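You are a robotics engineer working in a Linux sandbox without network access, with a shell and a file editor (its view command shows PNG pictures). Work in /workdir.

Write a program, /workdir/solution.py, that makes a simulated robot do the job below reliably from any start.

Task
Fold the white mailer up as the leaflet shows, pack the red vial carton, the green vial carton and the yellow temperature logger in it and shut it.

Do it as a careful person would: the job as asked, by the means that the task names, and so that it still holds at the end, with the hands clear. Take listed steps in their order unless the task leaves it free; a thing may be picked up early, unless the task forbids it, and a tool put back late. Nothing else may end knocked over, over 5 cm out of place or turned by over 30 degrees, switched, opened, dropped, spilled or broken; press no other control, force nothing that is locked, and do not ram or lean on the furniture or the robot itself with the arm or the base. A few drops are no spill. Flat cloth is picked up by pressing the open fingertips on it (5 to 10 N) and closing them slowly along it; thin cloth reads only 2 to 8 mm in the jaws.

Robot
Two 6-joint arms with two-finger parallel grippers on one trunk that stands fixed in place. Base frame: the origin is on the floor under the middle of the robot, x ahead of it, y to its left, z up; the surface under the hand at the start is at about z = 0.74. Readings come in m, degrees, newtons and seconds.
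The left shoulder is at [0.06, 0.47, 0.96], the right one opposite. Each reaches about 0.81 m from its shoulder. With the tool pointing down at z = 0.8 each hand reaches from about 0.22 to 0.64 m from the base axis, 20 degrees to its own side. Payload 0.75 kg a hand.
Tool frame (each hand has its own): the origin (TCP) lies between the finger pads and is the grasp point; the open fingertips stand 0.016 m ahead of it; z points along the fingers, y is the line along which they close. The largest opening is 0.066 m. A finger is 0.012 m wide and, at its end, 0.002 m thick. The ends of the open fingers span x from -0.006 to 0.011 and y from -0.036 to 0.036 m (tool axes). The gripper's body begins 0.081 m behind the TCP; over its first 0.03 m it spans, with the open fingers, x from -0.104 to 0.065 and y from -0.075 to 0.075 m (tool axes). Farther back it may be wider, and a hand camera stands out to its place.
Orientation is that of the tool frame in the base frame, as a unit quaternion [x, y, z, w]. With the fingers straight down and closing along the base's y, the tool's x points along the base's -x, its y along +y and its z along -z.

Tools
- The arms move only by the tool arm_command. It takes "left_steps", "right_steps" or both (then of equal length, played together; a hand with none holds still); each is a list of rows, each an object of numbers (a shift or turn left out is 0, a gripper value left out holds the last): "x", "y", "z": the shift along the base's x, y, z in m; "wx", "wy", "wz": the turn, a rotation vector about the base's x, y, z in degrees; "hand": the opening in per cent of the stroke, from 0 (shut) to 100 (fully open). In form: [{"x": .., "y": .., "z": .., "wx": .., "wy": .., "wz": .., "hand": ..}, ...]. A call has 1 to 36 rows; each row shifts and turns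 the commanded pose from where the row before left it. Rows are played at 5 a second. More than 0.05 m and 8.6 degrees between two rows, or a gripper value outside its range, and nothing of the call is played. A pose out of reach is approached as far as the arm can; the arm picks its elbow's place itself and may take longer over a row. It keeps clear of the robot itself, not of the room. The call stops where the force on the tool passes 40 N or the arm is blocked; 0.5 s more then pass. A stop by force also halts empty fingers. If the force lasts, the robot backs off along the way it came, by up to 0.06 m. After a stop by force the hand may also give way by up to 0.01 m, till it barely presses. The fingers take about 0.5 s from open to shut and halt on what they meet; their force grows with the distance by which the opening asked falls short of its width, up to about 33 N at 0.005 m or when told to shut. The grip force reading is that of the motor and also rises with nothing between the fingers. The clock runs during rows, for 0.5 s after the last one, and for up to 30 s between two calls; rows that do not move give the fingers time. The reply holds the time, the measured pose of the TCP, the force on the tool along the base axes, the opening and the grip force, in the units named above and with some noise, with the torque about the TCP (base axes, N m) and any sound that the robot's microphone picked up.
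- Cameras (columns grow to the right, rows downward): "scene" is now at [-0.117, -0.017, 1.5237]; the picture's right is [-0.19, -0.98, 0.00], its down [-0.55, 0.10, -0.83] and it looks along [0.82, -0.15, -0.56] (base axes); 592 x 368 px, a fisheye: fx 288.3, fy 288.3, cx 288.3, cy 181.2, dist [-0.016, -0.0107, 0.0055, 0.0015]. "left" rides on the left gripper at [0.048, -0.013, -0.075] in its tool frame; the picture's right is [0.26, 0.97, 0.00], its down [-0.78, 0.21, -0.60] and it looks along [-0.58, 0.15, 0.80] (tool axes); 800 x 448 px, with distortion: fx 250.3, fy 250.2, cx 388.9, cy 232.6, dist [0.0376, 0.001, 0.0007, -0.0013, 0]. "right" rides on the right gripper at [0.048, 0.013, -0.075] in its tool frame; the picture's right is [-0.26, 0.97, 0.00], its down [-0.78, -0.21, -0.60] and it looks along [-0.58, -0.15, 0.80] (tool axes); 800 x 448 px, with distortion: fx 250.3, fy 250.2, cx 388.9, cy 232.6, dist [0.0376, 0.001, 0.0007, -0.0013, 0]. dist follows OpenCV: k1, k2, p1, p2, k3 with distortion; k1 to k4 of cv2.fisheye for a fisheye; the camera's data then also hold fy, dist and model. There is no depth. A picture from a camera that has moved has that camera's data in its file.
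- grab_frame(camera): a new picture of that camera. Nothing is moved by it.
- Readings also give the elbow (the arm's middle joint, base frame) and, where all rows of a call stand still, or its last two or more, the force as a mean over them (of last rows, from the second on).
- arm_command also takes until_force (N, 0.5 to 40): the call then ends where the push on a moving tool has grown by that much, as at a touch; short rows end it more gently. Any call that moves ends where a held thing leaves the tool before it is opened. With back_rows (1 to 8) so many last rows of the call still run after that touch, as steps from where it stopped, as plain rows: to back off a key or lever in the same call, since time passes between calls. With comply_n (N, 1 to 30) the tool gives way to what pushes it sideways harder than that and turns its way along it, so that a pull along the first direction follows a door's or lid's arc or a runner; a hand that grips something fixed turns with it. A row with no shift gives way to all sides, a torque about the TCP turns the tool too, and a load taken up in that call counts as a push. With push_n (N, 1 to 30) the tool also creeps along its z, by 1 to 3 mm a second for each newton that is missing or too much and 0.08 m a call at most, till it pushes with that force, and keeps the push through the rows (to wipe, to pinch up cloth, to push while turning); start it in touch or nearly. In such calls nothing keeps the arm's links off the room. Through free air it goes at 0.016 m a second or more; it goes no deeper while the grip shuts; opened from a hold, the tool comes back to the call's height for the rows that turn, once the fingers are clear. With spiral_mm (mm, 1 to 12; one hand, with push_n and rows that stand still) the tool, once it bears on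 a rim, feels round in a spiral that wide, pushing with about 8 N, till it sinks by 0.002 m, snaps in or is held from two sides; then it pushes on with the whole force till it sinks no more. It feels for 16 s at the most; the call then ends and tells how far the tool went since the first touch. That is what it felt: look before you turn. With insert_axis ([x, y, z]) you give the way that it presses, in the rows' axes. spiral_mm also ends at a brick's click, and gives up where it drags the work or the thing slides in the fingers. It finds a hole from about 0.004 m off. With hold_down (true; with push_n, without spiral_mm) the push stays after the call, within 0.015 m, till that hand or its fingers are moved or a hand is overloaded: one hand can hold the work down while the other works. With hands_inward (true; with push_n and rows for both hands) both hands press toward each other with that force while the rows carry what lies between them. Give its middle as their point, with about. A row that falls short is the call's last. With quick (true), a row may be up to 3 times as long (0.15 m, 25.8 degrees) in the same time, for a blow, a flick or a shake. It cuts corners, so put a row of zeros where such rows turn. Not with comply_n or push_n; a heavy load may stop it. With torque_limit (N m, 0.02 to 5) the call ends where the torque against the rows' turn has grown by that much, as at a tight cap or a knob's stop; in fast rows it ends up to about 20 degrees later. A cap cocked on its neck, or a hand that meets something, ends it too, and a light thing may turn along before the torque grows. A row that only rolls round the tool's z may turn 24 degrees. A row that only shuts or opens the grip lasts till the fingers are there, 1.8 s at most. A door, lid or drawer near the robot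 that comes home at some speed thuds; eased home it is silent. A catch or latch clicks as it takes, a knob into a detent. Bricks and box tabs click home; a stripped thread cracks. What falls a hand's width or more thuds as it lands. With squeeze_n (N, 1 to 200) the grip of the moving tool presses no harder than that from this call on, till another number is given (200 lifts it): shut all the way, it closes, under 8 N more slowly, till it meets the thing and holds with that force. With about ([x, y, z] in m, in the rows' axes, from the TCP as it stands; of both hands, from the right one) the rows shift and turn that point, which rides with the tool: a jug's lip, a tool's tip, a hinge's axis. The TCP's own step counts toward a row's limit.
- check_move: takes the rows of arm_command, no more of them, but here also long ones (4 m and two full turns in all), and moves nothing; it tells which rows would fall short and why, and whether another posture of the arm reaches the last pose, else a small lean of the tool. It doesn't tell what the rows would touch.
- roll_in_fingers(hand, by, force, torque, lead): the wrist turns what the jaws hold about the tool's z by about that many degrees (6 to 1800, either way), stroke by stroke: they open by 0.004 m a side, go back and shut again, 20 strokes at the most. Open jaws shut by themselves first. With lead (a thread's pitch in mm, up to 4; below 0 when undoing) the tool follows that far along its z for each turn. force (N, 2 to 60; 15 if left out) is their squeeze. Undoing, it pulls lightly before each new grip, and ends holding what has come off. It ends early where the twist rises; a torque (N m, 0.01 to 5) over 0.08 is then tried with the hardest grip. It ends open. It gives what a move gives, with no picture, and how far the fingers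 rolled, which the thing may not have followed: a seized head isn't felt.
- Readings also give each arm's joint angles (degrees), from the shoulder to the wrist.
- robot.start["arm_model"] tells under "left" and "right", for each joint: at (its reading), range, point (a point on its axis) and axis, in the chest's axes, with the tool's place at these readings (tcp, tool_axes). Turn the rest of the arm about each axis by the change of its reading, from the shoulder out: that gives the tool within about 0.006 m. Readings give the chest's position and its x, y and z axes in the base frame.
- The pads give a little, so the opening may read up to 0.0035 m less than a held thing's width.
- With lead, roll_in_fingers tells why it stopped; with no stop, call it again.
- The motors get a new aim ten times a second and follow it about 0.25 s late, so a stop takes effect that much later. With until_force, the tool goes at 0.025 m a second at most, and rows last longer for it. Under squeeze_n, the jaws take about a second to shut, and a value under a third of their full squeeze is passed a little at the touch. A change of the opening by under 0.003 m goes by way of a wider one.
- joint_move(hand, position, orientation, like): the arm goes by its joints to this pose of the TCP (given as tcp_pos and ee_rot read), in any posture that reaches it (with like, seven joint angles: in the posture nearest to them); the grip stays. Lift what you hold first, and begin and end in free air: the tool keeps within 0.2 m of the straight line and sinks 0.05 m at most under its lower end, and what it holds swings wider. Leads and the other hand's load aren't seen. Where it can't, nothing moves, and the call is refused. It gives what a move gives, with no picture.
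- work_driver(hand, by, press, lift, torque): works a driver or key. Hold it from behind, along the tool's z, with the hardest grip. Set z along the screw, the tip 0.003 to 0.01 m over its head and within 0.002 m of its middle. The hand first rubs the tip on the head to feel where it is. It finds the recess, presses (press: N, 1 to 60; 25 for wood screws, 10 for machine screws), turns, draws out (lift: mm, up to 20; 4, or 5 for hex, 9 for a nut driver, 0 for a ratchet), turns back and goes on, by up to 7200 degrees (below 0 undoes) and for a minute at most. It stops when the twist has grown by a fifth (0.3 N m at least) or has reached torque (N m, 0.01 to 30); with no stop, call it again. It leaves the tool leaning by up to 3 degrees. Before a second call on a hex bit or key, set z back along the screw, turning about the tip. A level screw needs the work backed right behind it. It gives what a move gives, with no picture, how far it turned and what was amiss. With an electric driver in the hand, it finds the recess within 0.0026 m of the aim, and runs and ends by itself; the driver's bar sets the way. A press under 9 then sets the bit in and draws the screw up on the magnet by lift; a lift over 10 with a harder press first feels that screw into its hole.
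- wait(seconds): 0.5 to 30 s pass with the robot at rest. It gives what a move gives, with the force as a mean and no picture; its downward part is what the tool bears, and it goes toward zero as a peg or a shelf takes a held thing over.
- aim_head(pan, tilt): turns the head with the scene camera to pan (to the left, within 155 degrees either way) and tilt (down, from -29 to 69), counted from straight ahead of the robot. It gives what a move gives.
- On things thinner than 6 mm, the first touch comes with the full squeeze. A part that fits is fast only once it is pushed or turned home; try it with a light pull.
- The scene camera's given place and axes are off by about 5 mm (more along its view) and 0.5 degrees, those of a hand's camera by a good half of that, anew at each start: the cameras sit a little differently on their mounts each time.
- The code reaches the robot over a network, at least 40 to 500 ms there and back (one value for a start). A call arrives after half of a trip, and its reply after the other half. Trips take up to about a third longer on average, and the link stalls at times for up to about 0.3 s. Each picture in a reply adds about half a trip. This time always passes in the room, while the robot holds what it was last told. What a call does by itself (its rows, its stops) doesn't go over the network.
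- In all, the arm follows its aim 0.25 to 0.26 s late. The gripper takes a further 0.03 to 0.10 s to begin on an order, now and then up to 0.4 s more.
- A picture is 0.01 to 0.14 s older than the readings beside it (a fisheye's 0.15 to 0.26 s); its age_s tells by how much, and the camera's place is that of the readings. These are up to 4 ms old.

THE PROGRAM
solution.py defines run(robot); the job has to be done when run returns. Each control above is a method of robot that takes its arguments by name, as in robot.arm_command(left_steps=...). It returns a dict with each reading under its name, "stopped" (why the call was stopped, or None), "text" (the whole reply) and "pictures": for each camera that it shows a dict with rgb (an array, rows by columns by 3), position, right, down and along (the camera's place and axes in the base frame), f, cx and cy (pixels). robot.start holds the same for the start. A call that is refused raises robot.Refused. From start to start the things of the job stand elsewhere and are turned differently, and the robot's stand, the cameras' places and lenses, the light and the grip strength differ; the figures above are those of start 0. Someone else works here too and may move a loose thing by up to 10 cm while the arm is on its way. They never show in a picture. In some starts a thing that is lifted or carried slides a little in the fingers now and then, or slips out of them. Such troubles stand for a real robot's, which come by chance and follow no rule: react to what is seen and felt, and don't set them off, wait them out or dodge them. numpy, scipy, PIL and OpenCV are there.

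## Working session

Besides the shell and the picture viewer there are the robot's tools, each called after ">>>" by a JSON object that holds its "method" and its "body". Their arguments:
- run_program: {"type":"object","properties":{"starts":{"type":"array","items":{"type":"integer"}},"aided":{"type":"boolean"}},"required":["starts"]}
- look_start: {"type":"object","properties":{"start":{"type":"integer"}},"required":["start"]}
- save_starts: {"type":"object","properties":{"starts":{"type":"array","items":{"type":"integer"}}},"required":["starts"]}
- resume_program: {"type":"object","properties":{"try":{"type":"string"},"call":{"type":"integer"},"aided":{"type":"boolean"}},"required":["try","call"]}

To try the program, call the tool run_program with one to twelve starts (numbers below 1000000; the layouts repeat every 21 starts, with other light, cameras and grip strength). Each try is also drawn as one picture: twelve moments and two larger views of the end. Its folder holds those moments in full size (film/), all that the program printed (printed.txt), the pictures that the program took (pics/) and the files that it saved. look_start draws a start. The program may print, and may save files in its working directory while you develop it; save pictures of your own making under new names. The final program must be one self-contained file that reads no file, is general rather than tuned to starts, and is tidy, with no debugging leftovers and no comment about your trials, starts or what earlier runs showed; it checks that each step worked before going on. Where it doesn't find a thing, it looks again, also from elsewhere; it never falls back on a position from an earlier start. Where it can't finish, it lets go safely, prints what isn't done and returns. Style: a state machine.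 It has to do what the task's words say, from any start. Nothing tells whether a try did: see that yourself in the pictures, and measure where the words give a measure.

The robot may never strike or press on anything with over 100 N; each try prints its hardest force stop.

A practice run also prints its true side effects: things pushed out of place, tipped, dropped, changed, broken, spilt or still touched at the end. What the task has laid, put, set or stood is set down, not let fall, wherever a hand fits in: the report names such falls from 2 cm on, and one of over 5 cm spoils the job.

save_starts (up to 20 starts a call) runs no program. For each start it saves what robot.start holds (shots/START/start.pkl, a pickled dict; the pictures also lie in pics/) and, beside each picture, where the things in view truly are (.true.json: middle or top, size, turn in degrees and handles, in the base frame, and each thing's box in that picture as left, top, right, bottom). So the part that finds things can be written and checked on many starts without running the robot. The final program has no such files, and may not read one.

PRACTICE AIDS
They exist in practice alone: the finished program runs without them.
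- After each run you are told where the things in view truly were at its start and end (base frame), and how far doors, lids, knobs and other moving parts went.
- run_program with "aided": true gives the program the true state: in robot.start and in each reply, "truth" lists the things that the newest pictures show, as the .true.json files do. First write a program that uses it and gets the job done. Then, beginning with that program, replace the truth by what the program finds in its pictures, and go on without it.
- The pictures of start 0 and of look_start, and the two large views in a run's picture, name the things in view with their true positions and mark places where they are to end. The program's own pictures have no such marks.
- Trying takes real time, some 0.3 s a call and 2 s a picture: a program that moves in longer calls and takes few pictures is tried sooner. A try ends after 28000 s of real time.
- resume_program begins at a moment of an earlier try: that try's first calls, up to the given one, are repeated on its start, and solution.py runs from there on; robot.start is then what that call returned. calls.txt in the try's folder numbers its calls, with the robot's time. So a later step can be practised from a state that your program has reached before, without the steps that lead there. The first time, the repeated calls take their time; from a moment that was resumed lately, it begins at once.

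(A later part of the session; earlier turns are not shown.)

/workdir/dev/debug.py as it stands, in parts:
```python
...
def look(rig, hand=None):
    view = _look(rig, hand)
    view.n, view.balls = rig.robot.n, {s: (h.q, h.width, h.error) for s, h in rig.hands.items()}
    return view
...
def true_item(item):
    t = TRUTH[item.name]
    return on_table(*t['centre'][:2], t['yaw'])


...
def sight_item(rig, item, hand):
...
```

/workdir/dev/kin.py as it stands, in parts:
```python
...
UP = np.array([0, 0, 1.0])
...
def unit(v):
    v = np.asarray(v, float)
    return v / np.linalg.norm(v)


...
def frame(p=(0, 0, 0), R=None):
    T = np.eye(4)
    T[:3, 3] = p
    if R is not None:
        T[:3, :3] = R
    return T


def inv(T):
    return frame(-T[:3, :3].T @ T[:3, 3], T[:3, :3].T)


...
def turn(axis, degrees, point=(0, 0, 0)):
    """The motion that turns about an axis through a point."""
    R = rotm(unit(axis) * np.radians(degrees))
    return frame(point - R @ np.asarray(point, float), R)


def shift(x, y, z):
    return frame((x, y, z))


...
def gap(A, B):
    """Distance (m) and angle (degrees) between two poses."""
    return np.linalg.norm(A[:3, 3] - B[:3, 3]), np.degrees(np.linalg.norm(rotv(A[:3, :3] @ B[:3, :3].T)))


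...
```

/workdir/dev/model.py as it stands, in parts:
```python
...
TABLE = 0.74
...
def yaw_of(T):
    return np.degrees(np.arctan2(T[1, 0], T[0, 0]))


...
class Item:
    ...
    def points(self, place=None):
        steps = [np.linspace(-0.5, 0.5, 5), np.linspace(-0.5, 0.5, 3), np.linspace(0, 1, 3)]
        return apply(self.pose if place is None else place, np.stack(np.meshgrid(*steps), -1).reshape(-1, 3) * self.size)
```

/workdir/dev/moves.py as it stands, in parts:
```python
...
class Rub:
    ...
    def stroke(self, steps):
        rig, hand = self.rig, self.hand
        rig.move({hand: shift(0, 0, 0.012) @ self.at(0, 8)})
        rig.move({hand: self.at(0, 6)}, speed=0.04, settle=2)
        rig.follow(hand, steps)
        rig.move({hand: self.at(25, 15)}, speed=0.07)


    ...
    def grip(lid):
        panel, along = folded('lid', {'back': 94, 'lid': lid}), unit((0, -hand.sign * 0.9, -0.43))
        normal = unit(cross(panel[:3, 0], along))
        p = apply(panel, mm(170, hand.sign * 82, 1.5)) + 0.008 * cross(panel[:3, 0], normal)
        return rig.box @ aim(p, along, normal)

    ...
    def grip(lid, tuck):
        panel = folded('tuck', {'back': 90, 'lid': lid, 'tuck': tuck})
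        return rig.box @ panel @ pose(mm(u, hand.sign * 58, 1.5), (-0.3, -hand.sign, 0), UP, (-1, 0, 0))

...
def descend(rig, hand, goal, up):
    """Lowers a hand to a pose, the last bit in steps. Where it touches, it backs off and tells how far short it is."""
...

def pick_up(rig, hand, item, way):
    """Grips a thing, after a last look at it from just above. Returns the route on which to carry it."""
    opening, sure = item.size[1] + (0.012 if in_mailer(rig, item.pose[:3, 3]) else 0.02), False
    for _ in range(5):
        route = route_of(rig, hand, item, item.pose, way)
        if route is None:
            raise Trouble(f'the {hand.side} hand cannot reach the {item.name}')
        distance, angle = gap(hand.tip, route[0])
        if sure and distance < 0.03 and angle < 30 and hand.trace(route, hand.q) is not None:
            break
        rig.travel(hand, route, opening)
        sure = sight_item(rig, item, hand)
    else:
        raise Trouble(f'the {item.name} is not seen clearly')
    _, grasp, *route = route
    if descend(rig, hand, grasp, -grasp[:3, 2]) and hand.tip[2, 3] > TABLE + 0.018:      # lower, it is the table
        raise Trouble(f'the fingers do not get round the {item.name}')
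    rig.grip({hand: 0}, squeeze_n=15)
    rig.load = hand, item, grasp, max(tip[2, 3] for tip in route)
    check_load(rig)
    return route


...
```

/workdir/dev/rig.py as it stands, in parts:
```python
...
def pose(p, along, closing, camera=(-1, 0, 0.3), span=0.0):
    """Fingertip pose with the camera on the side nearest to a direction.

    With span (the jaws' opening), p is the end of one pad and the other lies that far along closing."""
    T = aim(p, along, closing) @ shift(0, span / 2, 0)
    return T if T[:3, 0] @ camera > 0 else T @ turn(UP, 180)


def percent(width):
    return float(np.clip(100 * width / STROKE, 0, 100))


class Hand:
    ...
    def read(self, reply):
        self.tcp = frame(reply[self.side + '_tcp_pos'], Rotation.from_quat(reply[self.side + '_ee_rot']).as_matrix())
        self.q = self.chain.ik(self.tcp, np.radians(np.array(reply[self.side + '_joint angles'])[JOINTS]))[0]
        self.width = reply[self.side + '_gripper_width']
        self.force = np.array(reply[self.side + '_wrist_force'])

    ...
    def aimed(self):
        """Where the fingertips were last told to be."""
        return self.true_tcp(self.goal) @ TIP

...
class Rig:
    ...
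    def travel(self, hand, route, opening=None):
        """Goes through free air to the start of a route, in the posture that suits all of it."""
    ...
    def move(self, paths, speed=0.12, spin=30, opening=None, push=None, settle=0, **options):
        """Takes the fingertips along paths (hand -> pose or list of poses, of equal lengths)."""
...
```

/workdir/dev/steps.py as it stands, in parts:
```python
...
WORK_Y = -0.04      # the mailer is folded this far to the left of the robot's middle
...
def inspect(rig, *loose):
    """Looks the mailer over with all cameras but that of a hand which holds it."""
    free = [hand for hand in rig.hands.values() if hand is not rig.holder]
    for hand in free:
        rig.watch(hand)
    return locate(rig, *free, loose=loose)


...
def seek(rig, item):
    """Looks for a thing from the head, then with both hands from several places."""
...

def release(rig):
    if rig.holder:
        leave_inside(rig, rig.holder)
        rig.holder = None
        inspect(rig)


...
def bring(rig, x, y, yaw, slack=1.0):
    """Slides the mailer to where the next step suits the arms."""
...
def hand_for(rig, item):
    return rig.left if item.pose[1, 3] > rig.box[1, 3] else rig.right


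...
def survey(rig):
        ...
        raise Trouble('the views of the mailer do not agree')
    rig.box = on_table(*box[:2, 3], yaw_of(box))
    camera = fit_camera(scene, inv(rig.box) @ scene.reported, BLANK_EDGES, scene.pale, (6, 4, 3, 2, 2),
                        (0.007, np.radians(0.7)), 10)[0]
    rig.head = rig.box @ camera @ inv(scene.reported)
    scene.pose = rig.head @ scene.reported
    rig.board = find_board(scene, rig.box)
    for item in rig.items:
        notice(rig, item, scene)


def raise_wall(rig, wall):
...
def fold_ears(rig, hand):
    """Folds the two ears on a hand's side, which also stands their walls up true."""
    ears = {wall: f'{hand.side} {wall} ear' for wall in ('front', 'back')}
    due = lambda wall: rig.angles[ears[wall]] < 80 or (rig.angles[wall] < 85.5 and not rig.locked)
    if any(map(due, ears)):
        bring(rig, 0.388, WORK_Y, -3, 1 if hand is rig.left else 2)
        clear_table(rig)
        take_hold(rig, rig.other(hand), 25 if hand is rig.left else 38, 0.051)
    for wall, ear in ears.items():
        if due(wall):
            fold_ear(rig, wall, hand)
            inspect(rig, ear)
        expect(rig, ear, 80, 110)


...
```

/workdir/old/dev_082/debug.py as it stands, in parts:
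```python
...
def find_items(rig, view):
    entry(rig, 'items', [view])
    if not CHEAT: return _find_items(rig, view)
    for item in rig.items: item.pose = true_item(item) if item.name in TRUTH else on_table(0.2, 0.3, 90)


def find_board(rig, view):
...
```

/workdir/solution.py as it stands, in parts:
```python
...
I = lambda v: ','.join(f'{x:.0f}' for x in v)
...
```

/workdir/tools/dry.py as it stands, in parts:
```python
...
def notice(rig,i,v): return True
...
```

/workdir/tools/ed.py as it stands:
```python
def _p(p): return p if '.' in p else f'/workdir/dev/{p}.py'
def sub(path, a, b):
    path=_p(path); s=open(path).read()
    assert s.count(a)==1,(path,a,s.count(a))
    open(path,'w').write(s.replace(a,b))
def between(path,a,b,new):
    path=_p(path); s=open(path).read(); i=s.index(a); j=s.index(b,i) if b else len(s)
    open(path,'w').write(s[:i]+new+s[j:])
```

```bash
cd /workdir && python3 - <<'E'
exec(open('/workdir/tools/ed.py').read())
sub('moves','''def pick_up(rig, hand, item, way):''','''def draw_out(rig, hand, item):
    """Drags a thing away from the robot's base, with the shut fingers hooked behind it."""
    def at(x, z):
        return pose((x, item.pose[1, 3], TABLE + z), (-0.9, 0, -1), (1, 0, 0), camera=(0, hand.sign, 0))

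    behind = lambda: max(0.165, item.points()[:, 0].min() - 0.018)
    rig.travel(hand, [at(behind() + 0.06, 0.08), at(behind(), 0.008), at(0.255, 0.008)], 0.04)
    before = item.pose
    if not sight_item(rig, item, hand) or gap(before, item.pose)[0] > 0.025:
        return
    rig.grip({hand: 0})
    descend(rig, hand, at(behind(), 0.009), unit((0.5, 0, 1)))
    rig.move({hand: shift(0.255 - behind(), 0, 0) @ hand.aimed}, speed=0.04)
    rig.move({hand: [at(0.25, 0.03), at(0.27, 0.08)]})
    item.pose = shift(0.245 - behind(), 0, 0) @ item.pose


def pick_up(rig, hand, item, way):''')
sub('steps','''def release(rig):''','''def make_ready(rig, item):
    """Finds a thing. One that is too flat for a leaning hand is drawn away from the robot's base."""
    seek(rig, item)
    for _ in range(3):
        if item.size[2] < 0.02 and item.points()[:, 0].min() < 0.235:
            release(rig)
            draw_out(rig, hand_for(rig, item), item)
            inspect(rig)


def release(rig):''')
sub('steps','''    for item in rig.items:
        seek(rig, item)
    for item in rig.items:''','''    for item in rig.items:
        make_ready(rig, item)
    for item in rig.items:''')
sub('steps','''        notice(rig, item, scene)
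        seek(rig, item)
''','''        notice(rig, item, scene)
        make_ready(rig, item)
''')
sub('steps','''bring(rig, 0.388, WORK_Y, -3, 1 if hand is rig.left else 2)''','''bring(rig, 0.39, WORK_Y, -3, 2 if hand is rig.right and rig.box[0, 3] > 0.379 else 0.8)''')
E
python3 tools/build.py "stop=lid back" runs/097_start48/ck_19.pkl "from=back wall"; cat tools/build.py; sed -n 1,200p dev/debug.py | grep -n "def \|Stop" | head -40
```

```text
import sys,base64,os
os.chdir('/workdir')
# build.py [final] [cheat] [stop=NAME] [runs/X/ck_N.pkl]
a=sys.argv[1:]
src=''.join(open(f'dev/{f}.py').read() for f in open('dev/parts.txt').read().split()+([] if 'final' in a else ['debug']))
if 'cheat' not in a: src=src.replace('CHEAT = True','CHEAT = False')
for x in a:
    if x.endswith('.pkl'): src=src.replace('RESUME = None','RESUME = %r'%base64.b64encode(open(x,'rb').read()).decode())
    if x.startswith('stop='): src=src.replace('STOP_AT = None','STOP_AT = %r'%x[5:])
    if x.startswith('from='): src=src.replace('FROM = None','FROM = %r'%x[5:])
    if x.endswith('.py'): src+=open(x).read()
open('solution.py','w').write(src); compile(src,'s','exec')
22:def true_state(since):
41:def where():
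50:    def __init__(s, robot): s._r = robot; s.n = 0; s.start = robot.start; s.Refused = robot.Refused; s.rig = None
51:    def __getattr__(s, k):
53:        def g(**kw):
64:def note(text, loud=False):
70:def take(rig, reply):
88:def look(rig, hand=None):
92:def row_to(hand, goal, lead):
98:def pack_view(v):
103:def entry(rig, kind, views, **more):
109:def true_item(item):
114:def track(rig, views, loose=()):
128:def sight_item(rig, item, hand):
130:    def spy(h=None): looks.append(Rig.look(rig, h)); return looks[-1]
141:def calibrate(hands, seen, box):
147:def place_across(rig, item, view):
153:def trouble_init(s, *a):
160:    def persistent_id(s, o):
163:    def reducer_override(s, o):
169:class Stop(BaseException): pass
172:def enter(rig, name, troubled):
178:    if name == STOP_AT or len(TROUBLES) > MOST: raise Stop
181:def run(robot):
189:                def persistent_load(s, n): return c if n == 'ROBOT' else globals()[n]
194:    except Stop: pass
```

```bash
cd /workdir; ls t/ | tail -30
```

```text
provoke.py
reorder.py
wing1.py
```

>>> {"method": "resume_program", "body": {"try": "097_start48", "call": 19, "aided": true}}

```text
start 48: the program ran to its end; ended at 279 s after 200 calls; force stops 0; side effects: none; picture: runs/098_start48/film.png
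truly, at the start (base frame, m): white mailer middle [0.28, -0.041, 0.741], turned -117.0 degrees; red vial carton middle [0.276, 0.232, 0.756], turned -112.0 degrees; white mailer inside top [0.284, -0.043, 0.743], turned -117.0 degrees; green vial carton middle [0.493, 0.25, 0.756], turned -73.0 degrees; yellow temperature logger middle [0.226, -0.434, 0.749], turned -82.0 degrees; white mailer right lid wing middle [0.384, -0.211, 0.741], turned to 0.0 degrees (shut 90.0, open 0.0); white mailer right back ear middle [0.304, -0.18, 0.741], turned to 0.0 degrees (shut 90.0, open 0.0); white mailer lid middle [0.431, -0.117, 0.741], turned to -0.0 degrees (shut 90.0, open 0.0); white mailer back wall middle [0.357, -0.08, 0.741], turned to -0.0 degrees (shut 90.0, open 0.0); white mailer right outer wall middle [0.224, -0.153, 0.741], turned to -0.0 degrees (shut 90.0, open 0.0); white mailer tuck flap middle [0.503, -0.153, 0.741], turned to -0.0 degrees (shut 90.0, open 0.0); white mailer right inner wall middle [0.193, -0.214, 0.741], turned to 0.0 degrees (shut 90.0, open 0.0); white mailer left inner wall middle [0.367, 0.132, 0.741], turned to 0.0 degrees (shut 90.0, open 0.0); white mailer left wall top middle [0.352, 0.102, 0.741], turned to 0.0 degrees (shut 90.0, open 0.0); white mailer left lid wing middle [0.479, -0.023, 0.741], turned to 0.0 degrees (shut 90.0, open 0.0); white mailer left outer wall middle [0.336, 0.071, 0.741], turned to -0.0 degrees (shut 90.0, open 0.0)
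truly, at the end (base frame, m): white mailer middle [0.321, -0.04, 0.741], turned -101.0 degrees; red vial carton middle [0.256, 0.309, 0.756], turned -179.0 degrees; white mailer inside top [0.325, -0.04, 0.743], turned -101.0 degrees; green vial carton middle [0.525, 0.31, 0.756], turned 0.0 degrees; yellow temperature logger middle [0.273, -0.45, 0.749], turned -89.0 degrees; white mailer right lid wing middle [0.341, -0.151, 0.856], turned to 0.3 degrees (shut 90.0, open 0.0); white mailer right inner wall middle [0.284, -0.23, 0.742], turned to 0.6 degrees (shut 90.0, open 0.0); white mailer left lid wing middle [0.386, 0.054, 0.857], turned to -13.7 degrees (shut 90.0, open 0.0); white mailer left inner wall middle [0.357, 0.151, 0.742], turned to -0.1 degrees (shut 90.0, open 0.0); white mailer right wall top middle [0.29, -0.197, 0.742], turned to 0.3 degrees (shut 90.0, open 0.0); white mailer right back ear middle [0.364, -0.159, 0.773], turned to -37.1 degrees (shut 90.0, open 0.0); white mailer left wall top middle [0.351, 0.117, 0.742], turned to -0.1 degrees (shut 90.0, open 0.0); white mailer right outer wall middle [0.297, -0.163, 0.742], turned to 0.2 degrees (shut 90.0, open 0.0); white mailer left outer wall middle [0.344, 0.083, 0.742], turned to 0.1 degrees (shut 90.0, open 0.0); white mailer left front ear middle [0.259, 0.088, 0.742], turned to 1.0 degrees (shut 90.0, open 0.0); white mailer left back ear middle [0.405, 0.055, 0.773], turned to -37.1 degrees (shut 90.0, open 0.0)
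truly, parts that move: white mailer right lid wing turns from 90 (shut) to 0 (open) degrees: 0 at the start, 0 to 0.3 on the way, 0.3 at the end; white mailer right back ear turns from 90 (shut) to 0 (open) degrees: 0 at the start, -76.3 to 0.1 on the way, -37.1 at the end; white mailer lid turns from 90 (shut) to 0 (open) degrees: -0 at the start, -10.9 to 0.4 on the way, -0 at the end; white mailer back wall turns from 90 (shut) to 0 (open) degrees: -0 at the start, -0 to 162.4 on the way, 96.6 at the end; white mailer right outer wall turns from 90 (shut) to 0 (open) degrees: -0 at the start, -1 to 0.3 on the way, 0.2 at the end; white mailer tuck flap turns from 90 (shut) to 0 (open) degrees: -0 at the start, -1.3 to -0 on the way, -1.3 at the end; white mailer right inner wall turns from 90 (shut) to 0 (open) degrees: 0 at the start, 0 to 0.7 on the way, 0.6 at the end; white mailer left inner wall turns from 90 (shut) to 0 (open) degrees: 0 at the start, -0.1 to 0 on the way, -0.1 at the end
END lid back 219 Rwing=0 Rbe=-37 lid=-0 back=97 Router=0 tuck=-1 Rinner=1 Linner=-0 Ltop=-0 Lwing=-14 Louter=0 Lbe=-37 front=0 Lfe=1 Rfe=1 Rtop=0 cpu 10
```

```bash
cd /workdir && sed -n 1,112p dev/debug.py | cut -c1-200; sed -n 168,199p dev/debug.py | cut -c1-200
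```

```text
# ================================================================ dev only
import pickle, base64, io, sys as _sys, time as _time, traceback as _tb
np.set_printoptions(suppress=True, precision=1, linewidth=200)
RESUME = None
CHEAT = True
STOP_AT = None
FROM = None
MOST = 6
TROUBLES = []
NAMES = {'front wall': 'front', 'back wall': 'back', 'lid': 'lid', 'tuck flap': 'tuck'}
CENTRES = {'floor': (0, 0), 'front': (-0.0855, 0), 'back': (0.0855, 0), 'lid': (0.170, 0)}
for s_, n_ in ((1, 'left'), (-1, 'right')):
    NAMES.update({n_ + ' ' + a: n_ + ' ' + b for a, b in (('front ear', 'front ear'), ('back ear', 'back ear'), ('outer wall', 'outer'), ('wall top', 'top'), ('inner wall', 'inner'), ('lid wing', 'win
    CENTRES.update({n_ + ' outer': (0, s_ * 0.1247), n_ + ' top': (0, s_ * 0.1597), n_ + ' inner': (0, s_ * 0.1935)})
TRUTH, SHOWN, LOG, TRACE, ROWS = {}, {}, [], [], []
short = lambda n: n.replace('left ', 'L').replace('right ', 'R').replace('front ear', 'fe').replace('back ear', 'be')
I = lambda v: ','.join(f'{x:.0f}' for x in v)


def true_state(since):
    T = {n: t for n, t in TRUTH.items() if t['n'] > since}
    ang = {NAMES[n]: t['now'] for n, t in T.items() if 'now' in t and n in NAMES}
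    A, Bp = [], []
    known = lambda m: m == 'floor' or (m in ang and known(PANELS[m][0]))
    for n, t in T.items():
        m = 'floor' if n == 'white mailer' else NAMES.get(n)
        if m in CENTRES and 'centre' in t and known(m):
            A.append(apply(folded(m, ang), np.r_[CENTRES[m], 0.0015])[:2]); Bp.append(t['centre'][:2])
    M = T.get('white mailer')
    if M:
        for du in (-0.05, 0.05): A.append((du, 0)); Bp.append(apply(on_table(*M['centre'][:2], M['yaw'] + 90), (du, 0, 0))[:2])
    if len(A) < 2: return None, ang
    A, Bp = np.array(A), np.array(Bp)
    a, b = A - A.mean(0), Bp - Bp.mean(0)
    yaw = np.degrees(np.arctan2((a[:, 0] * b[:, 1] - a[:, 1] * b[:, 0]).sum(), (a * b).sum()))
    return on_table(*(Bp.mean(0) - turn(UP, yaw)[:2, :2] @ A.mean(0)), yaw), ang


def where():
    f, names = _sys._getframe(2), []
    while f:
        if f.f_code.co_name not in ('g', 'play', 'move', 'stroke', 'follow', 'command', 'jump', 'go', 'work', 'run', '<module>', '_run_code', '_run_module_as_main', '<listcomp>'): names.append(f.f_cod
        f = f.f_back
    return '/'.join(names[:2][::-1])


class Counted:
    def __init__(s, robot): s._r = robot; s.n = 0; s.start = robot.start; s.Refused = robot.Refused; s.rig = None
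    def __getattr__(s, k):
        f = getattr(s._r, k)
        def g(**kw):
            s.n += 1
            r = f(**kw)
            s.where = where()
            for t in r.get('truth') or []: TRUTH[t['name'].replace('white mailer ', '')] = dict(t, n=s.n)
            odd = [l for l in r['text'].split('\n') if not l.startswith(('time:', 'left_', 'right_', 'chest ', 'head pan', 'taken', 'left joints allow', 'right joints allow', 'truth', 'stops so far'))
            if odd: note(f'<{s.n}> {s.where} ' + ' / '.join(odd)[:300])
            return r
        return g


def note(text, loud=False):
    TRACE.append(text)
    if loud: print(text)


_take, _look, _row_to, _track, _sight_item, _calibrate, _place_across, _Trouble = Rig.take, Rig.look, Hand.row_to, track, sight_item, calibrate, place_across, Trouble.__init__
def take(rig, reply):
    _take(rig, reply)
    n, s = rig.robot.n, ''
    for h in rig.hands.values():
        if rig.box is not None and np.abs(SHOWN.get(h.side, 0) - h.q).max() > 0.003:
            SHOWN[h.side] = h.q
            s += f" {h.side[0].upper()} {I((inv(rig.box) @ h.tip)[:3, 3] * 1e3)} off {I((inv(rig.box) @ h.tip - inv(rig.box) @ h.aimed)[:3, 3] * 1e3)} F {I(h.force)} w{h.width * 1e3:.1f}"
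    for name, t in TRUTH.items():
        if t['n'] == n:
            if 'now' in t and name in NAMES and abs(SHOWN.get(name, 0) - t['now']) >= 1.5:
                SHOWN[name] = t['now']; s += f" {short(NAMES[name])}={t['now']:.0f}"
            elif 'now' not in t and name not in ('inside', 'leaflet') and 'centre' in t:
                v = np.r_[np.array(t['centre']) * 1e3 - (0, 0, 740), t.get('yaw', 0), t.get('tilt', 0) or 0]
                d = np.abs(SHOWN.get(name, v + 5) - v)
                if d.max() > 1.9:
                    SHOWN[name] = v; s += f" [{name.split()[0]} {I(v)}]"
    note(f'{n} {rig.robot.where}{s}')
    return reply
def look(rig, hand=None):
    view = _look(rig, hand)
    view.n, view.balls = rig.robot.n, {s: (h.q, h.width, h.error) for s, h in rig.hands.items()}
    return view
def row_to(hand, goal, lead):
    return _row_to(hand, goal, lead)
Rig.take, Rig.look, Hand.row_to = take, look, row_to
STATE = ['']


def pack_view(v):
    d = {k: x for k, x in v.__dict__.items() if k not in ('rgb', 'pale', 'bright', 'hand', 'light', 'card')}
    return dict(d, png=cv2.imencode('.png', v.rgb)[1], side=v.hand.side if v.hand else None)


def entry(rig, kind, views, **more):
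    LOG.append(dict(more, kind=kind, state=STATE[0], where=where(), views=[pack_view(v) for v in views], box=rig.box, angles=dict(rig.angles), board=rig.board,
                    items=[(i.pose, i.packed) for i in rig.items], truth={k: dict(t) for k, t in TRUTH.items()}, true=true_state(views[0].n - 1)))
    return LOG[-1]


def true_item(item):
    t = TRUTH[item.name]
    return on_table(*t['centre'][:2], t['yaw'])


class Stop(BaseException): pass


def enter(rig, name, troubled):
    STATE[0] = name
    rig.reply = {k: v for k, v in rig.reply.items() if k != 'pictures'}
    with open(f'ck_{rig.robot.n}.pkl', 'wb') as f: _P(f).dump((rig.robot.n, rig, name, TRUTH, troubled))
    note(f"== {name} @{rig.robot.n} t{rig.reply['time']:.0f}")
    if troubled: print(f'@{rig.robot.n}', end=' '); TROUBLES.append(name)
    if name == STOP_AT or len(TROUBLES) > MOST: raise Stop


def run(robot):
    c, rig = Counted(robot), None
    try:
        if RESUME is None:
            rig, index, troubled = Rig(c), 0, False
            for t in robot.start.get('truth') or []: TRUTH[t['name'].replace('white mailer ', '')] = dict(t, n=0)
        else:
            class U(pickle.Unpickler):
                def persistent_load(s, n): return c if n == 'ROBOT' else globals()[n]
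            c.n, rig, name, truth, troubled = U(io.BytesIO(base64.b64decode(RESUME))).load()
            TRUTH.update(truth)
            index = [s[0] for s in states(rig)].index(FROM or name)
        work(rig, index, troubled)
    except Stop: pass
    except Exception: print(_tb.format_exc()[-900:])
    finally:
        print('END', STATE[0], c.n, ' '.join(f"{short(NAMES[n])}={t['now']:.0f}" for n, t in TRUTH.items() if n in NAMES and 'now' in t), f'cpu {_time.process_time():.0f}')
        open('trace.txt', 'w').write('\n'.join(TRACE) + '\n')
        pickle.dump(dict(log=LOG, rows=ROWS, errors={s: h.error for s, h in rig.hands.items()}, arm=robot.start.get('arm_model')), open('log.pkl', 'wb'))
```

```bash
cd /workdir && cat > t/fling.py <<'E'


def lid_back(rig): pass
def raise_wall(rig, wall):
    hand, (red, green) = rig.left, rig.items[:2]
    rig.look()
    def rel():
        rig.look(hand)
        P = inv(true_item(green)) @ true_item(red)
        return f'green {I(true_item(green)[:2,3]*1e3)} gap {abs(P[1,3])*1e3-32:.1f} u{P[0,3]*1e3:.0f} yaw {yaw_of(P):.0f} w{hand.width*1e3:.1f}'
    G0 = true_item(green)
    side = np.sign((inv(G0) @ red.pose)[1, 3])
    spot = G0 @ shift(0, side * 0.06, 0)
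    *over, end = pick_up(rig, hand, red, [shift(0, 0, 0.05) @ spot, spot])
    rig.move({hand: over}); descend(rig, hand, shift(0, 0, 0.004) @ end, UP)
    rig.load = None
    def row(w, n=1): return [{'hand': percent(w)}] + [{}] * n
    def A(w): rig.grip({hand: w + 0.007}, squeeze_n=200)
    def B(w): rig.grip({hand: w + 0.007})
    def C(w):
        rig.grip({hand: 0}, squeeze_n=2); rig.grip({hand: w + 0.005})
    def D(w):
        rig.grip({hand: w - 0.001}, squeeze_n=200); print('   mid', rel()); rig.grip({hand: w + 0.005})
    def E(w):
        rig.stroke(hand, [(shift(0, 0, 0.003) @ hand.aimed, w + 0.006, 0 * UP)], speed=0.008)
    def F(w): rig.grip({hand: w + 0.0035}, squeeze_n=200)
    for name, f in zip('ABCDFE', (A, B, C, D, F, E)):
        for _ in range(2):
            rig.look(hand)
            G = true_item(green); P = inv(G) @ true_item(red)
            d = G[:3, :3] @ np.array([-P[0, 3], side * 0.046 - P[1, 3], 0])
            dy = (yaw_of(P) + 90) % 180 - 90
            rig.move({hand: turn(UP, -dy, hand.aimed[:3, 3] + d) @ frame(d) @ hand.aimed}, speed=0.03, settle=1)
        print(name, 'before', rel())
        f(hand.width)
        print(name, 'after ', rel())
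        rig.grip({hand: 0}, squeeze_n=15)
    raise Stop
E
python3 tools/build.py runs/097_start48/ck_19.pkl t/fling.py
```

```text
(no output)
```

>>> {"method": "resume_program", "body": {"try": "097_start48", "call": 19, "aided": true}}

```text
start 48: the program ran to its end; ended at 103 s after 79 calls; force stops 0; side effects: carton sterility is still touched; picture: runs/099_start48/film.png
truly, at the start (base frame, m): white mailer middle [0.28, -0.041, 0.741], turned -117.0 degrees; red vial carton middle [0.276, 0.232, 0.756], turned -112.0 degrees; white mailer inside top [0.284, -0.043, 0.743], turned -117.0 degrees; green vial carton middle [0.493, 0.25, 0.756], turned -73.0 degrees; yellow temperature logger middle [0.226, -0.434, 0.749], turned -82.0 degrees; white mailer right lid wing middle [0.384, -0.211, 0.741], turned to 0.0 degrees (shut 90.0, open 0.0); white mailer right back ear middle [0.304, -0.18, 0.741], turned to 0.0 degrees (shut 90.0, open 0.0); white mailer lid middle [0.431, -0.117, 0.741], turned to -0.0 degrees (shut 90.0, open 0.0); white mailer back wall middle [0.357, -0.08, 0.741], turned to -0.0 degrees (shut 90.0, open 0.0); white mailer right outer wall middle [0.224, -0.153, 0.741], turned to -0.0 degrees (shut 90.0, open 0.0); white mailer tuck flap middle [0.503, -0.153, 0.741], turned to -0.0 degrees (shut 90.0, open 0.0); white mailer right inner wall middle [0.193, -0.214, 0.741], turned to 0.0 degrees (shut 90.0, open 0.0); white mailer left inner wall middle [0.367, 0.132, 0.741], turned to 0.0 degrees (shut 90.0, open 0.0); white mailer left wall top middle [0.352, 0.102, 0.741], turned to 0.0 degrees (shut 90.0, open 0.0); white mailer left lid wing middle [0.479, -0.023, 0.741], turned to 0.0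 degrees (shut 90.0, open 0.0); white mailer left outer wall middle [0.336, 0.071, 0.741], turned to -0.0 degrees (shut 90.0, open 0.0)
truly, at the end (base frame, m): white mailer middle [0.28, -0.041, 0.741], turned -117.0 degrees; red vial carton middle [0.448, 0.239, 0.756], turned -72.0 degrees; white mailer inside top [0.284, -0.043, 0.743], turned -117.0 degrees; green vial carton middle [0.493, 0.25, 0.756], turned -73.0 degrees; yellow temperature logger middle [0.226, -0.434, 0.749], turned -82.0 degrees; white mailer left inner wall middle [0.367, 0.132, 0.741], turned to 0.0 degrees (shut 90.0, open 0.0); white mailer left wall top middle [0.352, 0.102, 0.741], turned to 0.0 degrees (shut 90.0, open 0.0); white mailer right back ear middle [0.304, -0.18, 0.741], turned to 0.0 degrees (shut 90.0, open 0.0); white mailer right lid wing middle [0.384, -0.211, 0.741], turned to 0.0 degrees (shut 90.0, open 0.0); white mailer right inner wall middle [0.193, -0.214, 0.741], turned to 0.0 degrees (shut 90.0, open 0.0); white mailer right wall top middle [0.208, -0.184, 0.741], turned to 0.0 degrees (shut 90.0, open 0.0); white mailer right outer wall middle [0.224, -0.153, 0.741], turned to -0.0 degrees (shut 90.0, open 0.0); white mailer left outer wall middle [0.336, 0.071, 0.741], turned to -0.0 degrees (shut 90.0, open 0.0); white mailer left back ear middle [0.406, 0.023, 0.741], turned to 0.0 degrees (shut 90.0, open 0.0); white mailer left front ear middle [0.256, 0.098, 0.741], turned to -0.0 degrees (shut 90.0, open 0.0); white mailer back wall middle [0.357, -0.08, 0.741], turned to -0.0 degrees (shut 90.0, open 0.0)
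truly, parts that move: white mailer right lid wing turns from 90 (shut) to 0 (open) degrees: 0 at the start, 0 to 0 on the way, 0 at the end; white mailer right back ear turns from 90 (shut) to 0 (open) degrees: 0 at the start, 0 to 0 on the way, 0 at the end; white mailer lid turns from 90 (shut) to 0 (open) degrees: -0 at the start, -0 to -0 on the way, -0 at the end; white mailer back wall turns from 90 (shut) to 0 (open) degrees: -0 at the start, -0 to -0 on the way, -0 at the end; white mailer right outer wall turns from 90 (shut) to 0 (open) degrees: -0 at the start, -0 to -0 on the way, -0 at the end; white mailer tuck flap turns from 90 (shut) to 0 (open) degrees: -0 at the start, -0 to -0 on the way, -0 at the end; white mailer right inner wall turns from 90 (shut) to 0 (open) degrees: 0 at the start, 0 to 0 on the way, 0 at the end; white mailer left inner wall turns from 90 (shut) to 0 (open) degrees: 0 at the start, 0 to 0 on the way, 0 at the end
A before green 493,250 gap 16.4 u1 yaw -0 w30.8
A after  green 493,250 gap 16.4 u1 yaw -0 w38.1
B before green 493,250 gap 18.0 u-1 yaw -0 w30.8
B after  green 493,250 gap 17.7 u-2 yaw -0 w38.2
C before green 493,250 gap 17.4 u-3 yaw -0 w30.9
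C after  green 493,250 gap 17.4 u-3 yaw -0 w35.6
D before green 493,250 gap 15.2 u-3 yaw -0 w30.9
   mid green 493,250 gap 14.9 u-4 yaw -0 w31.4
D after  green 493,250 gap 14.9 u-4 yaw -0 w36.5
F before green 493,250 gap 13.9 u-0 yaw -0 w30.8
F after  green 493,250 gap 13.9 u-0 yaw -0 w34.1
E before green 493,250 gap 12.6 u-1 yaw 1 w31.1
E after  green 493,250 gap 15.2 u-3 yaw 1 w34.8
END back wall 98 Rwing=0 Rbe=0 lid=-0 back=-0 Router=-0 tuck=-0 Rinner=0 Linner=0 Ltop=0 Lwing=0 Louter=-0 Lbe=0 front=0 Lfe=-0 Rfe=-0 Rtop=0 cpu 3
```

```bash
cd /workdir && sed -i 's/side \* 0.046/side * 0.038/; s/for _ in range(2):/for _ in range(1):/' t/fling.py && python3 tools/build.py runs/097_start48/ck_19.pkl t/fling.py
```

```text
(no output)
```

>>> {"method": "resume_program", "body": {"try": "097_start48", "call": 19, "aided": true}}

```text
start 48: the program ran to its end; ended at 93 s after 63 calls; force stops 0; side effects: carton sterility is still touched; picture: runs/100_start48/film.png
truly, at the start (base frame, m): white mailer middle [0.28, -0.041, 0.741], turned -117.0 degrees; red vial carton middle [0.276, 0.232, 0.756], turned -112.0 degrees; white mailer inside top [0.284, -0.043, 0.743], turned -117.0 degrees; green vial carton middle [0.493, 0.25, 0.756], turned -73.0 degrees; yellow temperature logger middle [0.226, -0.434, 0.749], turned -82.0 degrees; white mailer right lid wing middle [0.384, -0.211, 0.741], turned to 0.0 degrees (shut 90.0, open 0.0); white mailer right back ear middle [0.304, -0.18, 0.741], turned to 0.0 degrees (shut 90.0, open 0.0); white mailer lid middle [0.431, -0.117, 0.741], turned to -0.0 degrees (shut 90.0, open 0.0); white mailer back wall middle [0.357, -0.08, 0.741], turned to -0.0 degrees (shut 90.0, open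 0.0); white mailer right outer wall middle [0.224, -0.153, 0.741], turned to -0.0 degrees (shut 90.0, open 0.0); white mailer tuck flap middle [0.503, -0.153, 0.741], turned to -0.0 degrees (shut 90.0, open 0.0); white mailer right inner wall middle [0.193, -0.214, 0.741], turned to 0.0 degrees (shut 90.0, open 0.0); white mailer left inner wall middle [0.367, 0.132, 0.741], turned to 0.0 degrees (shut 90.0, open 0.0); white mailer left wall top middle [0.352, 0.102, 0.741], turned to 0.0 degrees (shut 90.0, open 0.0); white mailer left lid wing middle [0.479, -0.023, 0.741], turned to 0.0 degrees (shut 90.0, open 0.0); white mailer left outer wall middle [0.336, 0.071, 0.741], turned to -0.0 degrees (shut 90.0, open 0.0)
truly, at the end (base frame, m): white mailer middle [0.28, -0.041, 0.741], turned -117.0 degrees; red vial carton middle [0.491, 0.252, 0.756], turned -81.0 degrees; white mailer inside top [0.284, -0.043, 0.743], turned -117.0 degrees; green vial carton middle [0.536, 0.255, 0.756], turned -82.0 degrees; yellow temperature logger middle [0.226, -0.434, 0.749], turned -82.0 degrees; white mailer right back ear middle [0.304, -0.18, 0.741], turned to 0.0 degrees (shut 90.0, open 0.0); white mailer left inner wall middle [0.367, 0.132, 0.741], turned to 0.0 degrees (shut 90.0, open 0.0); white mailer right lid wing middle [0.384, -0.211, 0.741], turned to 0.0 degrees (shut 90.0, open 0.0); white mailer right inner wall middle [0.193, -0.214, 0.741], turned to 0.0 degrees (shut 90.0, open 0.0); white mailer right wall top middle [0.208, -0.184, 0.741], turned to 0.0 degrees (shut 90.0, open 0.0); white mailer right outer wall middle [0.224, -0.153, 0.741], turned to -0.0 degrees (shut 90.0, open 0.0); white mailer left wall top middle [0.352, 0.102, 0.741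], turned to 0.0 degrees (shut 90.0, open 0.0); white mailer left outer wall middle [0.336, 0.071, 0.741], turned to -0.0 degrees (shut 90.0, open 0.0); white mailer back wall middle [0.357, -0.08, 0.741], turned to -0.0 degrees (shut 90.0, open 0.0); white mailer left back ear middle [0.406, 0.023, 0.741], turned to 0.0 degrees (shut 90.0, open 0.0); white mailer lid middle [0.431, -0.117, 0.741], turned to -0.0 degrees (shut 90.0, open 0.0)
truly, parts that move: white mailer right lid wing turns from 90 (shut) to 0 (open) degrees: 0 at the start, 0 to 0 on the way, 0 at the end; white mailer right back ear turns from 90 (shut) to 0 (open) degrees: 0 at the start, 0 to 0 on the way, 0 at the end; white mailer lid turns from 90 (shut) to 0 (open) degrees: -0 at the start, -0 to -0 on the way, -0 at the end; white mailer back wall turns from 90 (shut) to 0 (open) degrees: -0 at the start, -0 to -0 on the way, -0 at the end; white mailer right outer wall turns from 90 (shut) to 0 (open) degrees: -0 at the start, -0 to -0 on the way, -0 at the end; white mailer tuck flap turns from 90 (shut) to 0 (open) degrees: -0 at the start, -0 to -0 on the way, -0 at the end; white mailer right inner wall turns from 90 (shut) to 0 (open) degrees: 0 at the start, 0 to 0 on the way, 0 at the end; white mailer left inner wall turns from 90 (shut) to 0 (open) degrees: 0 at the start, 0 to 0 on the way, 0 at the end
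A before green 493,250 gap 5.6 u-0 yaw -0 w30.8
A after  green 499,251 gap 11.7 u1 yaw 2 w37.9
B before green 499,251 gap 6.6 u1 yaw -0 w30.8
B after  green 506,251 gap 13.3 u2 yaw 3 w37.9
C before green 506,251 gap 5.6 u-1 yaw -1 w30.9
C after  green 516,253 gap 15.9 u-0 yaw -0 w35.3
D before green 516,253 gap 6.8 u1 yaw 1 w30.9
   mid green 516,253 gap 6.8 u1 yaw 1 w31.3
D after  green 523,254 gap 13.9 u2 yaw 3 w35.5
F before green 523,254 gap 7.5 u-0 yaw 0 w31.0
F after  green 528,255 gap 12.6 u0 yaw 0 w34.8
E before green 529,255 gap 4.5 u0 yaw 0 w30.9
E after  green 536,255 gap 13.1 u-2 yaw 1 w34.4
END back wall 82 Rwing=0 Rbe=0 lid=-0 back=-0 Router=-0 tuck=-0 Rinner=0 Linner=0 Ltop=0 Lwing=0 Louter=-0 Lbe=0 front=0 Lfe=-0 Rfe=-0 Rtop=0 cpu 3
```

```bash
cd /workdir && for s in 33 36 41 45; do echo "--- $s"; awk '/^== logger/{p=1} /^== shut/{p=0} p' runs/097_start$s/trace.txt | grep "across\|make_room\|carry\|set_free\|item\|#" | grep -v "travel\|settle" | sed 's/ L [-0-9,]* off [-0-9,]* F [-0-9,]* w[0-9.]*//; s/ \(Ltop\|Rtop\|Linner\|Rinner\)[:=][-+0-9]*//g' | cut -c1-170 | tail -18; done
```

```text
--- 33
698 part_cartons/make_room R 2,-1,15 off -3,-2,-5 F -8,-15,3 w43.8 [red 341,-58,19,179,0] [green 351,44,19,170,0]
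699 make_room/grip R 2,-0,15 off -3,-1,-5 F -2,-5,2 w24.9
700 part_cartons/make_room R -5,-1,94 off -2,-2,-10 F -0,-2,-7 w24.9
  #60 q0.87 box 356,-4,-5 moved 0,1,-0  ERR 7,0,0.3
  # across red v -54.864340738304094
  # across green 45.632464988238695
  #61 item yello sure=True moved 3 ERR -9,5,0
717 pack/carry R -17,-106,88 off -22,-101,-3 F -6,-11,1 w35.4 [yellow 327,-110,85,-5,1]
718 pack/carry R 3,-8,86 off -2,-3,-5 F -9,-14,-0 w35.4 [yellow 356,-14,80,-5,2]
719 carry/descend R 6,-5,35 off 1,-1,-2 F 2,4,4 w35.4 [yellow 359,-12,30,-5,1]
722 carry/descend R 3,-4,22 off -2,1,-3 F 2,4,4 w35.4 [yellow 356,-10,17,-4,1]
723 carry/descend R 3,-3,18 off -2,1,-2 F 2,3,5 w35.4 [yellow 356,-10,13,-4,1]
724 carry/descend R 3,-3,17 off -2,2,2 F -4,-8,10 w35.4
725 set_free/grip R 2,-5,10 off -3,-1,-5 F -6,-8,3 w42.6 [red 342,-71,19,178,0]
726 carry/set_free R 2,-7,30 off -3,-2,-10 F 0,0,-7 w42.6
727 carry/set_free R -5,-6,90 off -3,-2,-9 F -0,-1,-6 w42.6
  #62 q0.90 box 356,-5,-5 moved -0,-1,0  ERR 7,-1,0.1
  # across yello -7.622292510905731
--- 36
699 part_cartons/make_room R 3,-3,12 off -2,-4,-8 F 8,11,-6 w44.2 [red 357,-68,19,-178,0] [green 356,38,19,-5,0]
700 make_room/grip
701 part_cartons/make_room R -5,-1,94 off -2,-2,-10 F -2,-3,-7 w25.4
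  #60 q0.90 box 369,-13,0 moved 0,1,-0  ERR 4,0,0.4 Lwing:+5
  # across red v -52.09111560336152
  # across green 55.28742019883473
  #61 item yello sure=True moved 2 ERR -5,2,0
717 pack/carry R -17,-124,88 off -22,-125,-3 F -6,-10,-0 w35.3 [yellow 352,-137,87,0,1]
718 pack/carry R 3,-1,85 off -2,-3,-6 F -8,-14,-1 w35.3 [yellow 372,-14,80,0,1]
719 carry/descend R 5,1,34 off 0,-1,-3 F 2,5,3 w35.3 [yellow 374,-12,29,0,1]
722 carry/descend R 5,0,21 off 0,-1,-4 F 3,3,4 w35.3 [yellow 374,-13,17,0,1]
723 carry/descend R 5,0,16 off 0,-1,-4 F 1,3,5 w35.3 [yellow 374,-13,12,0,1]
724 carry/descend
725 set_free/grip R 5,-0,11 off 0,-2,-4 F -2,-2,3 w41.9 [green 357,50,19,-4,0] [yellow 375,-11,12,0,0]
726 carry/set_free R 3,-2,30 off -2,-4,-10 F -2,-3,-6 w41.9 [yellow 374,-14,12,1,0]
727 carry/set_free R -5,-2,89 off -3,-3,-10 F -2,-3,-7 w41.9
  #62 q0.89 box 369,-13,0 moved 0,0,-0  ERR 4,0,0.4 Lwing:+5
  # across yello -1.5157357064818233
--- 41
710 part_cartons/make_room R 3,-2,12 off -2,-3,-8 F 4,12,-5 w43.5 [red 358,-60,19,-178,0] [green 358,41,19,176,0]
711 make_room/grip R 3,-3,12 off -2,-4,-8 F 6,10,-6 w25.5
712 part_cartons/make_room R -5,-1,93 off -3,-2,-11 F 1,-1,-6 w25.5
  #61 q0.89 box 362,-8,-1 moved -0,-1,0  ERR -3,1,0.1 Rwing:+4
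  # across red v -49.90929960934461
  # across green 49.96933990840505
  #62 item yello sure=True moved 1 ERR 1,-2,-0
727 pack/carry R -15,-124,90 off -20,-124,-1 F -5,-10,0 w35.1 [yellow 346,-133,95,-2,1]
728 pack/carry R 4,-2,87 off -1,-2,-4 F -8,-15,0 w35.1 [yellow 370,-11,93,-2,1]
729 carry/descend R 7,-2,34 off 2,-2,-3 F 3,2,4 w35.1 [yellow 372,-11,40,-2,0]
732 carry/descend R 3,-2,20 off -2,-2,-5 F -3,-6,3 w35.1 [yellow 368,-10,26,-1,1]
733 carry/descend R 4,-1,16 off -1,-1,-4 F -0,-1,4 w35.1 [yellow 368,-9,22,-1,1]
734 carry/descend R 3,-1,12 off -2,-1,-3 F -0,-0,4 w35.1 [yellow 368,-9,17,-1,1]
735 set_free/grip [red 357,-63,19,-176,0] [green 359,51,19,172,0] [yellow 369,-9,12,-1,0]
736 carry/set_free R 1,-2,29 off -4,-2,-11 F -1,-2,-6 w42.2
737 carry/set_free R -5,-2,88 off -3,-2,-11 F -1,-1,-7 w42.2
  #63 q0.88 box 362,-8,-2 moved 0,0,-0  ERR -3,1,0.1 Rwing:+4
  # across yello -0.3984972355242297
--- 45
811 part_cartons/make_room R 3,-1,11 off -2,-2,-9 F 8,14,-5 w44.6 [red 347,-76,19,-180,0] [green 346,29,19,176,0]
812 make_room/grip R 3,-1,11 off -2,-2,-9 F 7,15,-6 w25.3
813 part_cartons/make_room R -4,0,95 off -2,-1,-9 F -1,-1,-6 w25.3
  #70 q0.91 box 356,-21,1 moved -0,-0,0  ERR 4,4,0.5 Lwing:-5
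  # across red v -49.64431166042151
  # across green 54.54702542842814
  #71 item yello sure=True moved 2 ERR 11,1,0
830 pack/carry R -17,-122,88 off -22,-124,-3 F -5,-8,-0 w35.3 [yellow 336,-146,90,-180,0]
831 pack/carry R 3,-0,85 off -2,-3,-6 F -8,-12,0 w35.3 [yellow 357,-23,86,-180,1]
832 carry/descend R 7,0,33 off 2,-2,-4 F 2,4,3 w35.3 [yellow 360,-23,34,-180,0]
835 carry/descend R 4,4,22 off -1,1,-3 F 1,2,3 w35.3 [yellow 357,-19,23,-179,0]
836 carry/descend R 4,4,17 off -1,2,-3 F 2,3,3 w35.3 [yellow 358,-19,18,-179,0]
837 carry/descend R 4,3,11 off -1,1,-4 F 2,3,4 w35.3 [yellow 357,-20,12,-179,0]
838 set_free/grip R 3,2,11 off -2,-0,-4 F -4,-8,0 w42.0 [green 347,36,19,175,0]
839 carry/set_free R 1,0,32 off -4,-2,-8 F -1,-1,-6 w42.0 [yellow 357,-22,12,-179,0]
840 carry/set_free R -4,2,90 off -2,-1,-9 F -0,-1,-6 w42.0
  #72 q0.90 box 356,-20,1 moved 0,0,-0  ERR 4,4,0.4 Lwing:-5
  # across yello 4.508560608546722
```

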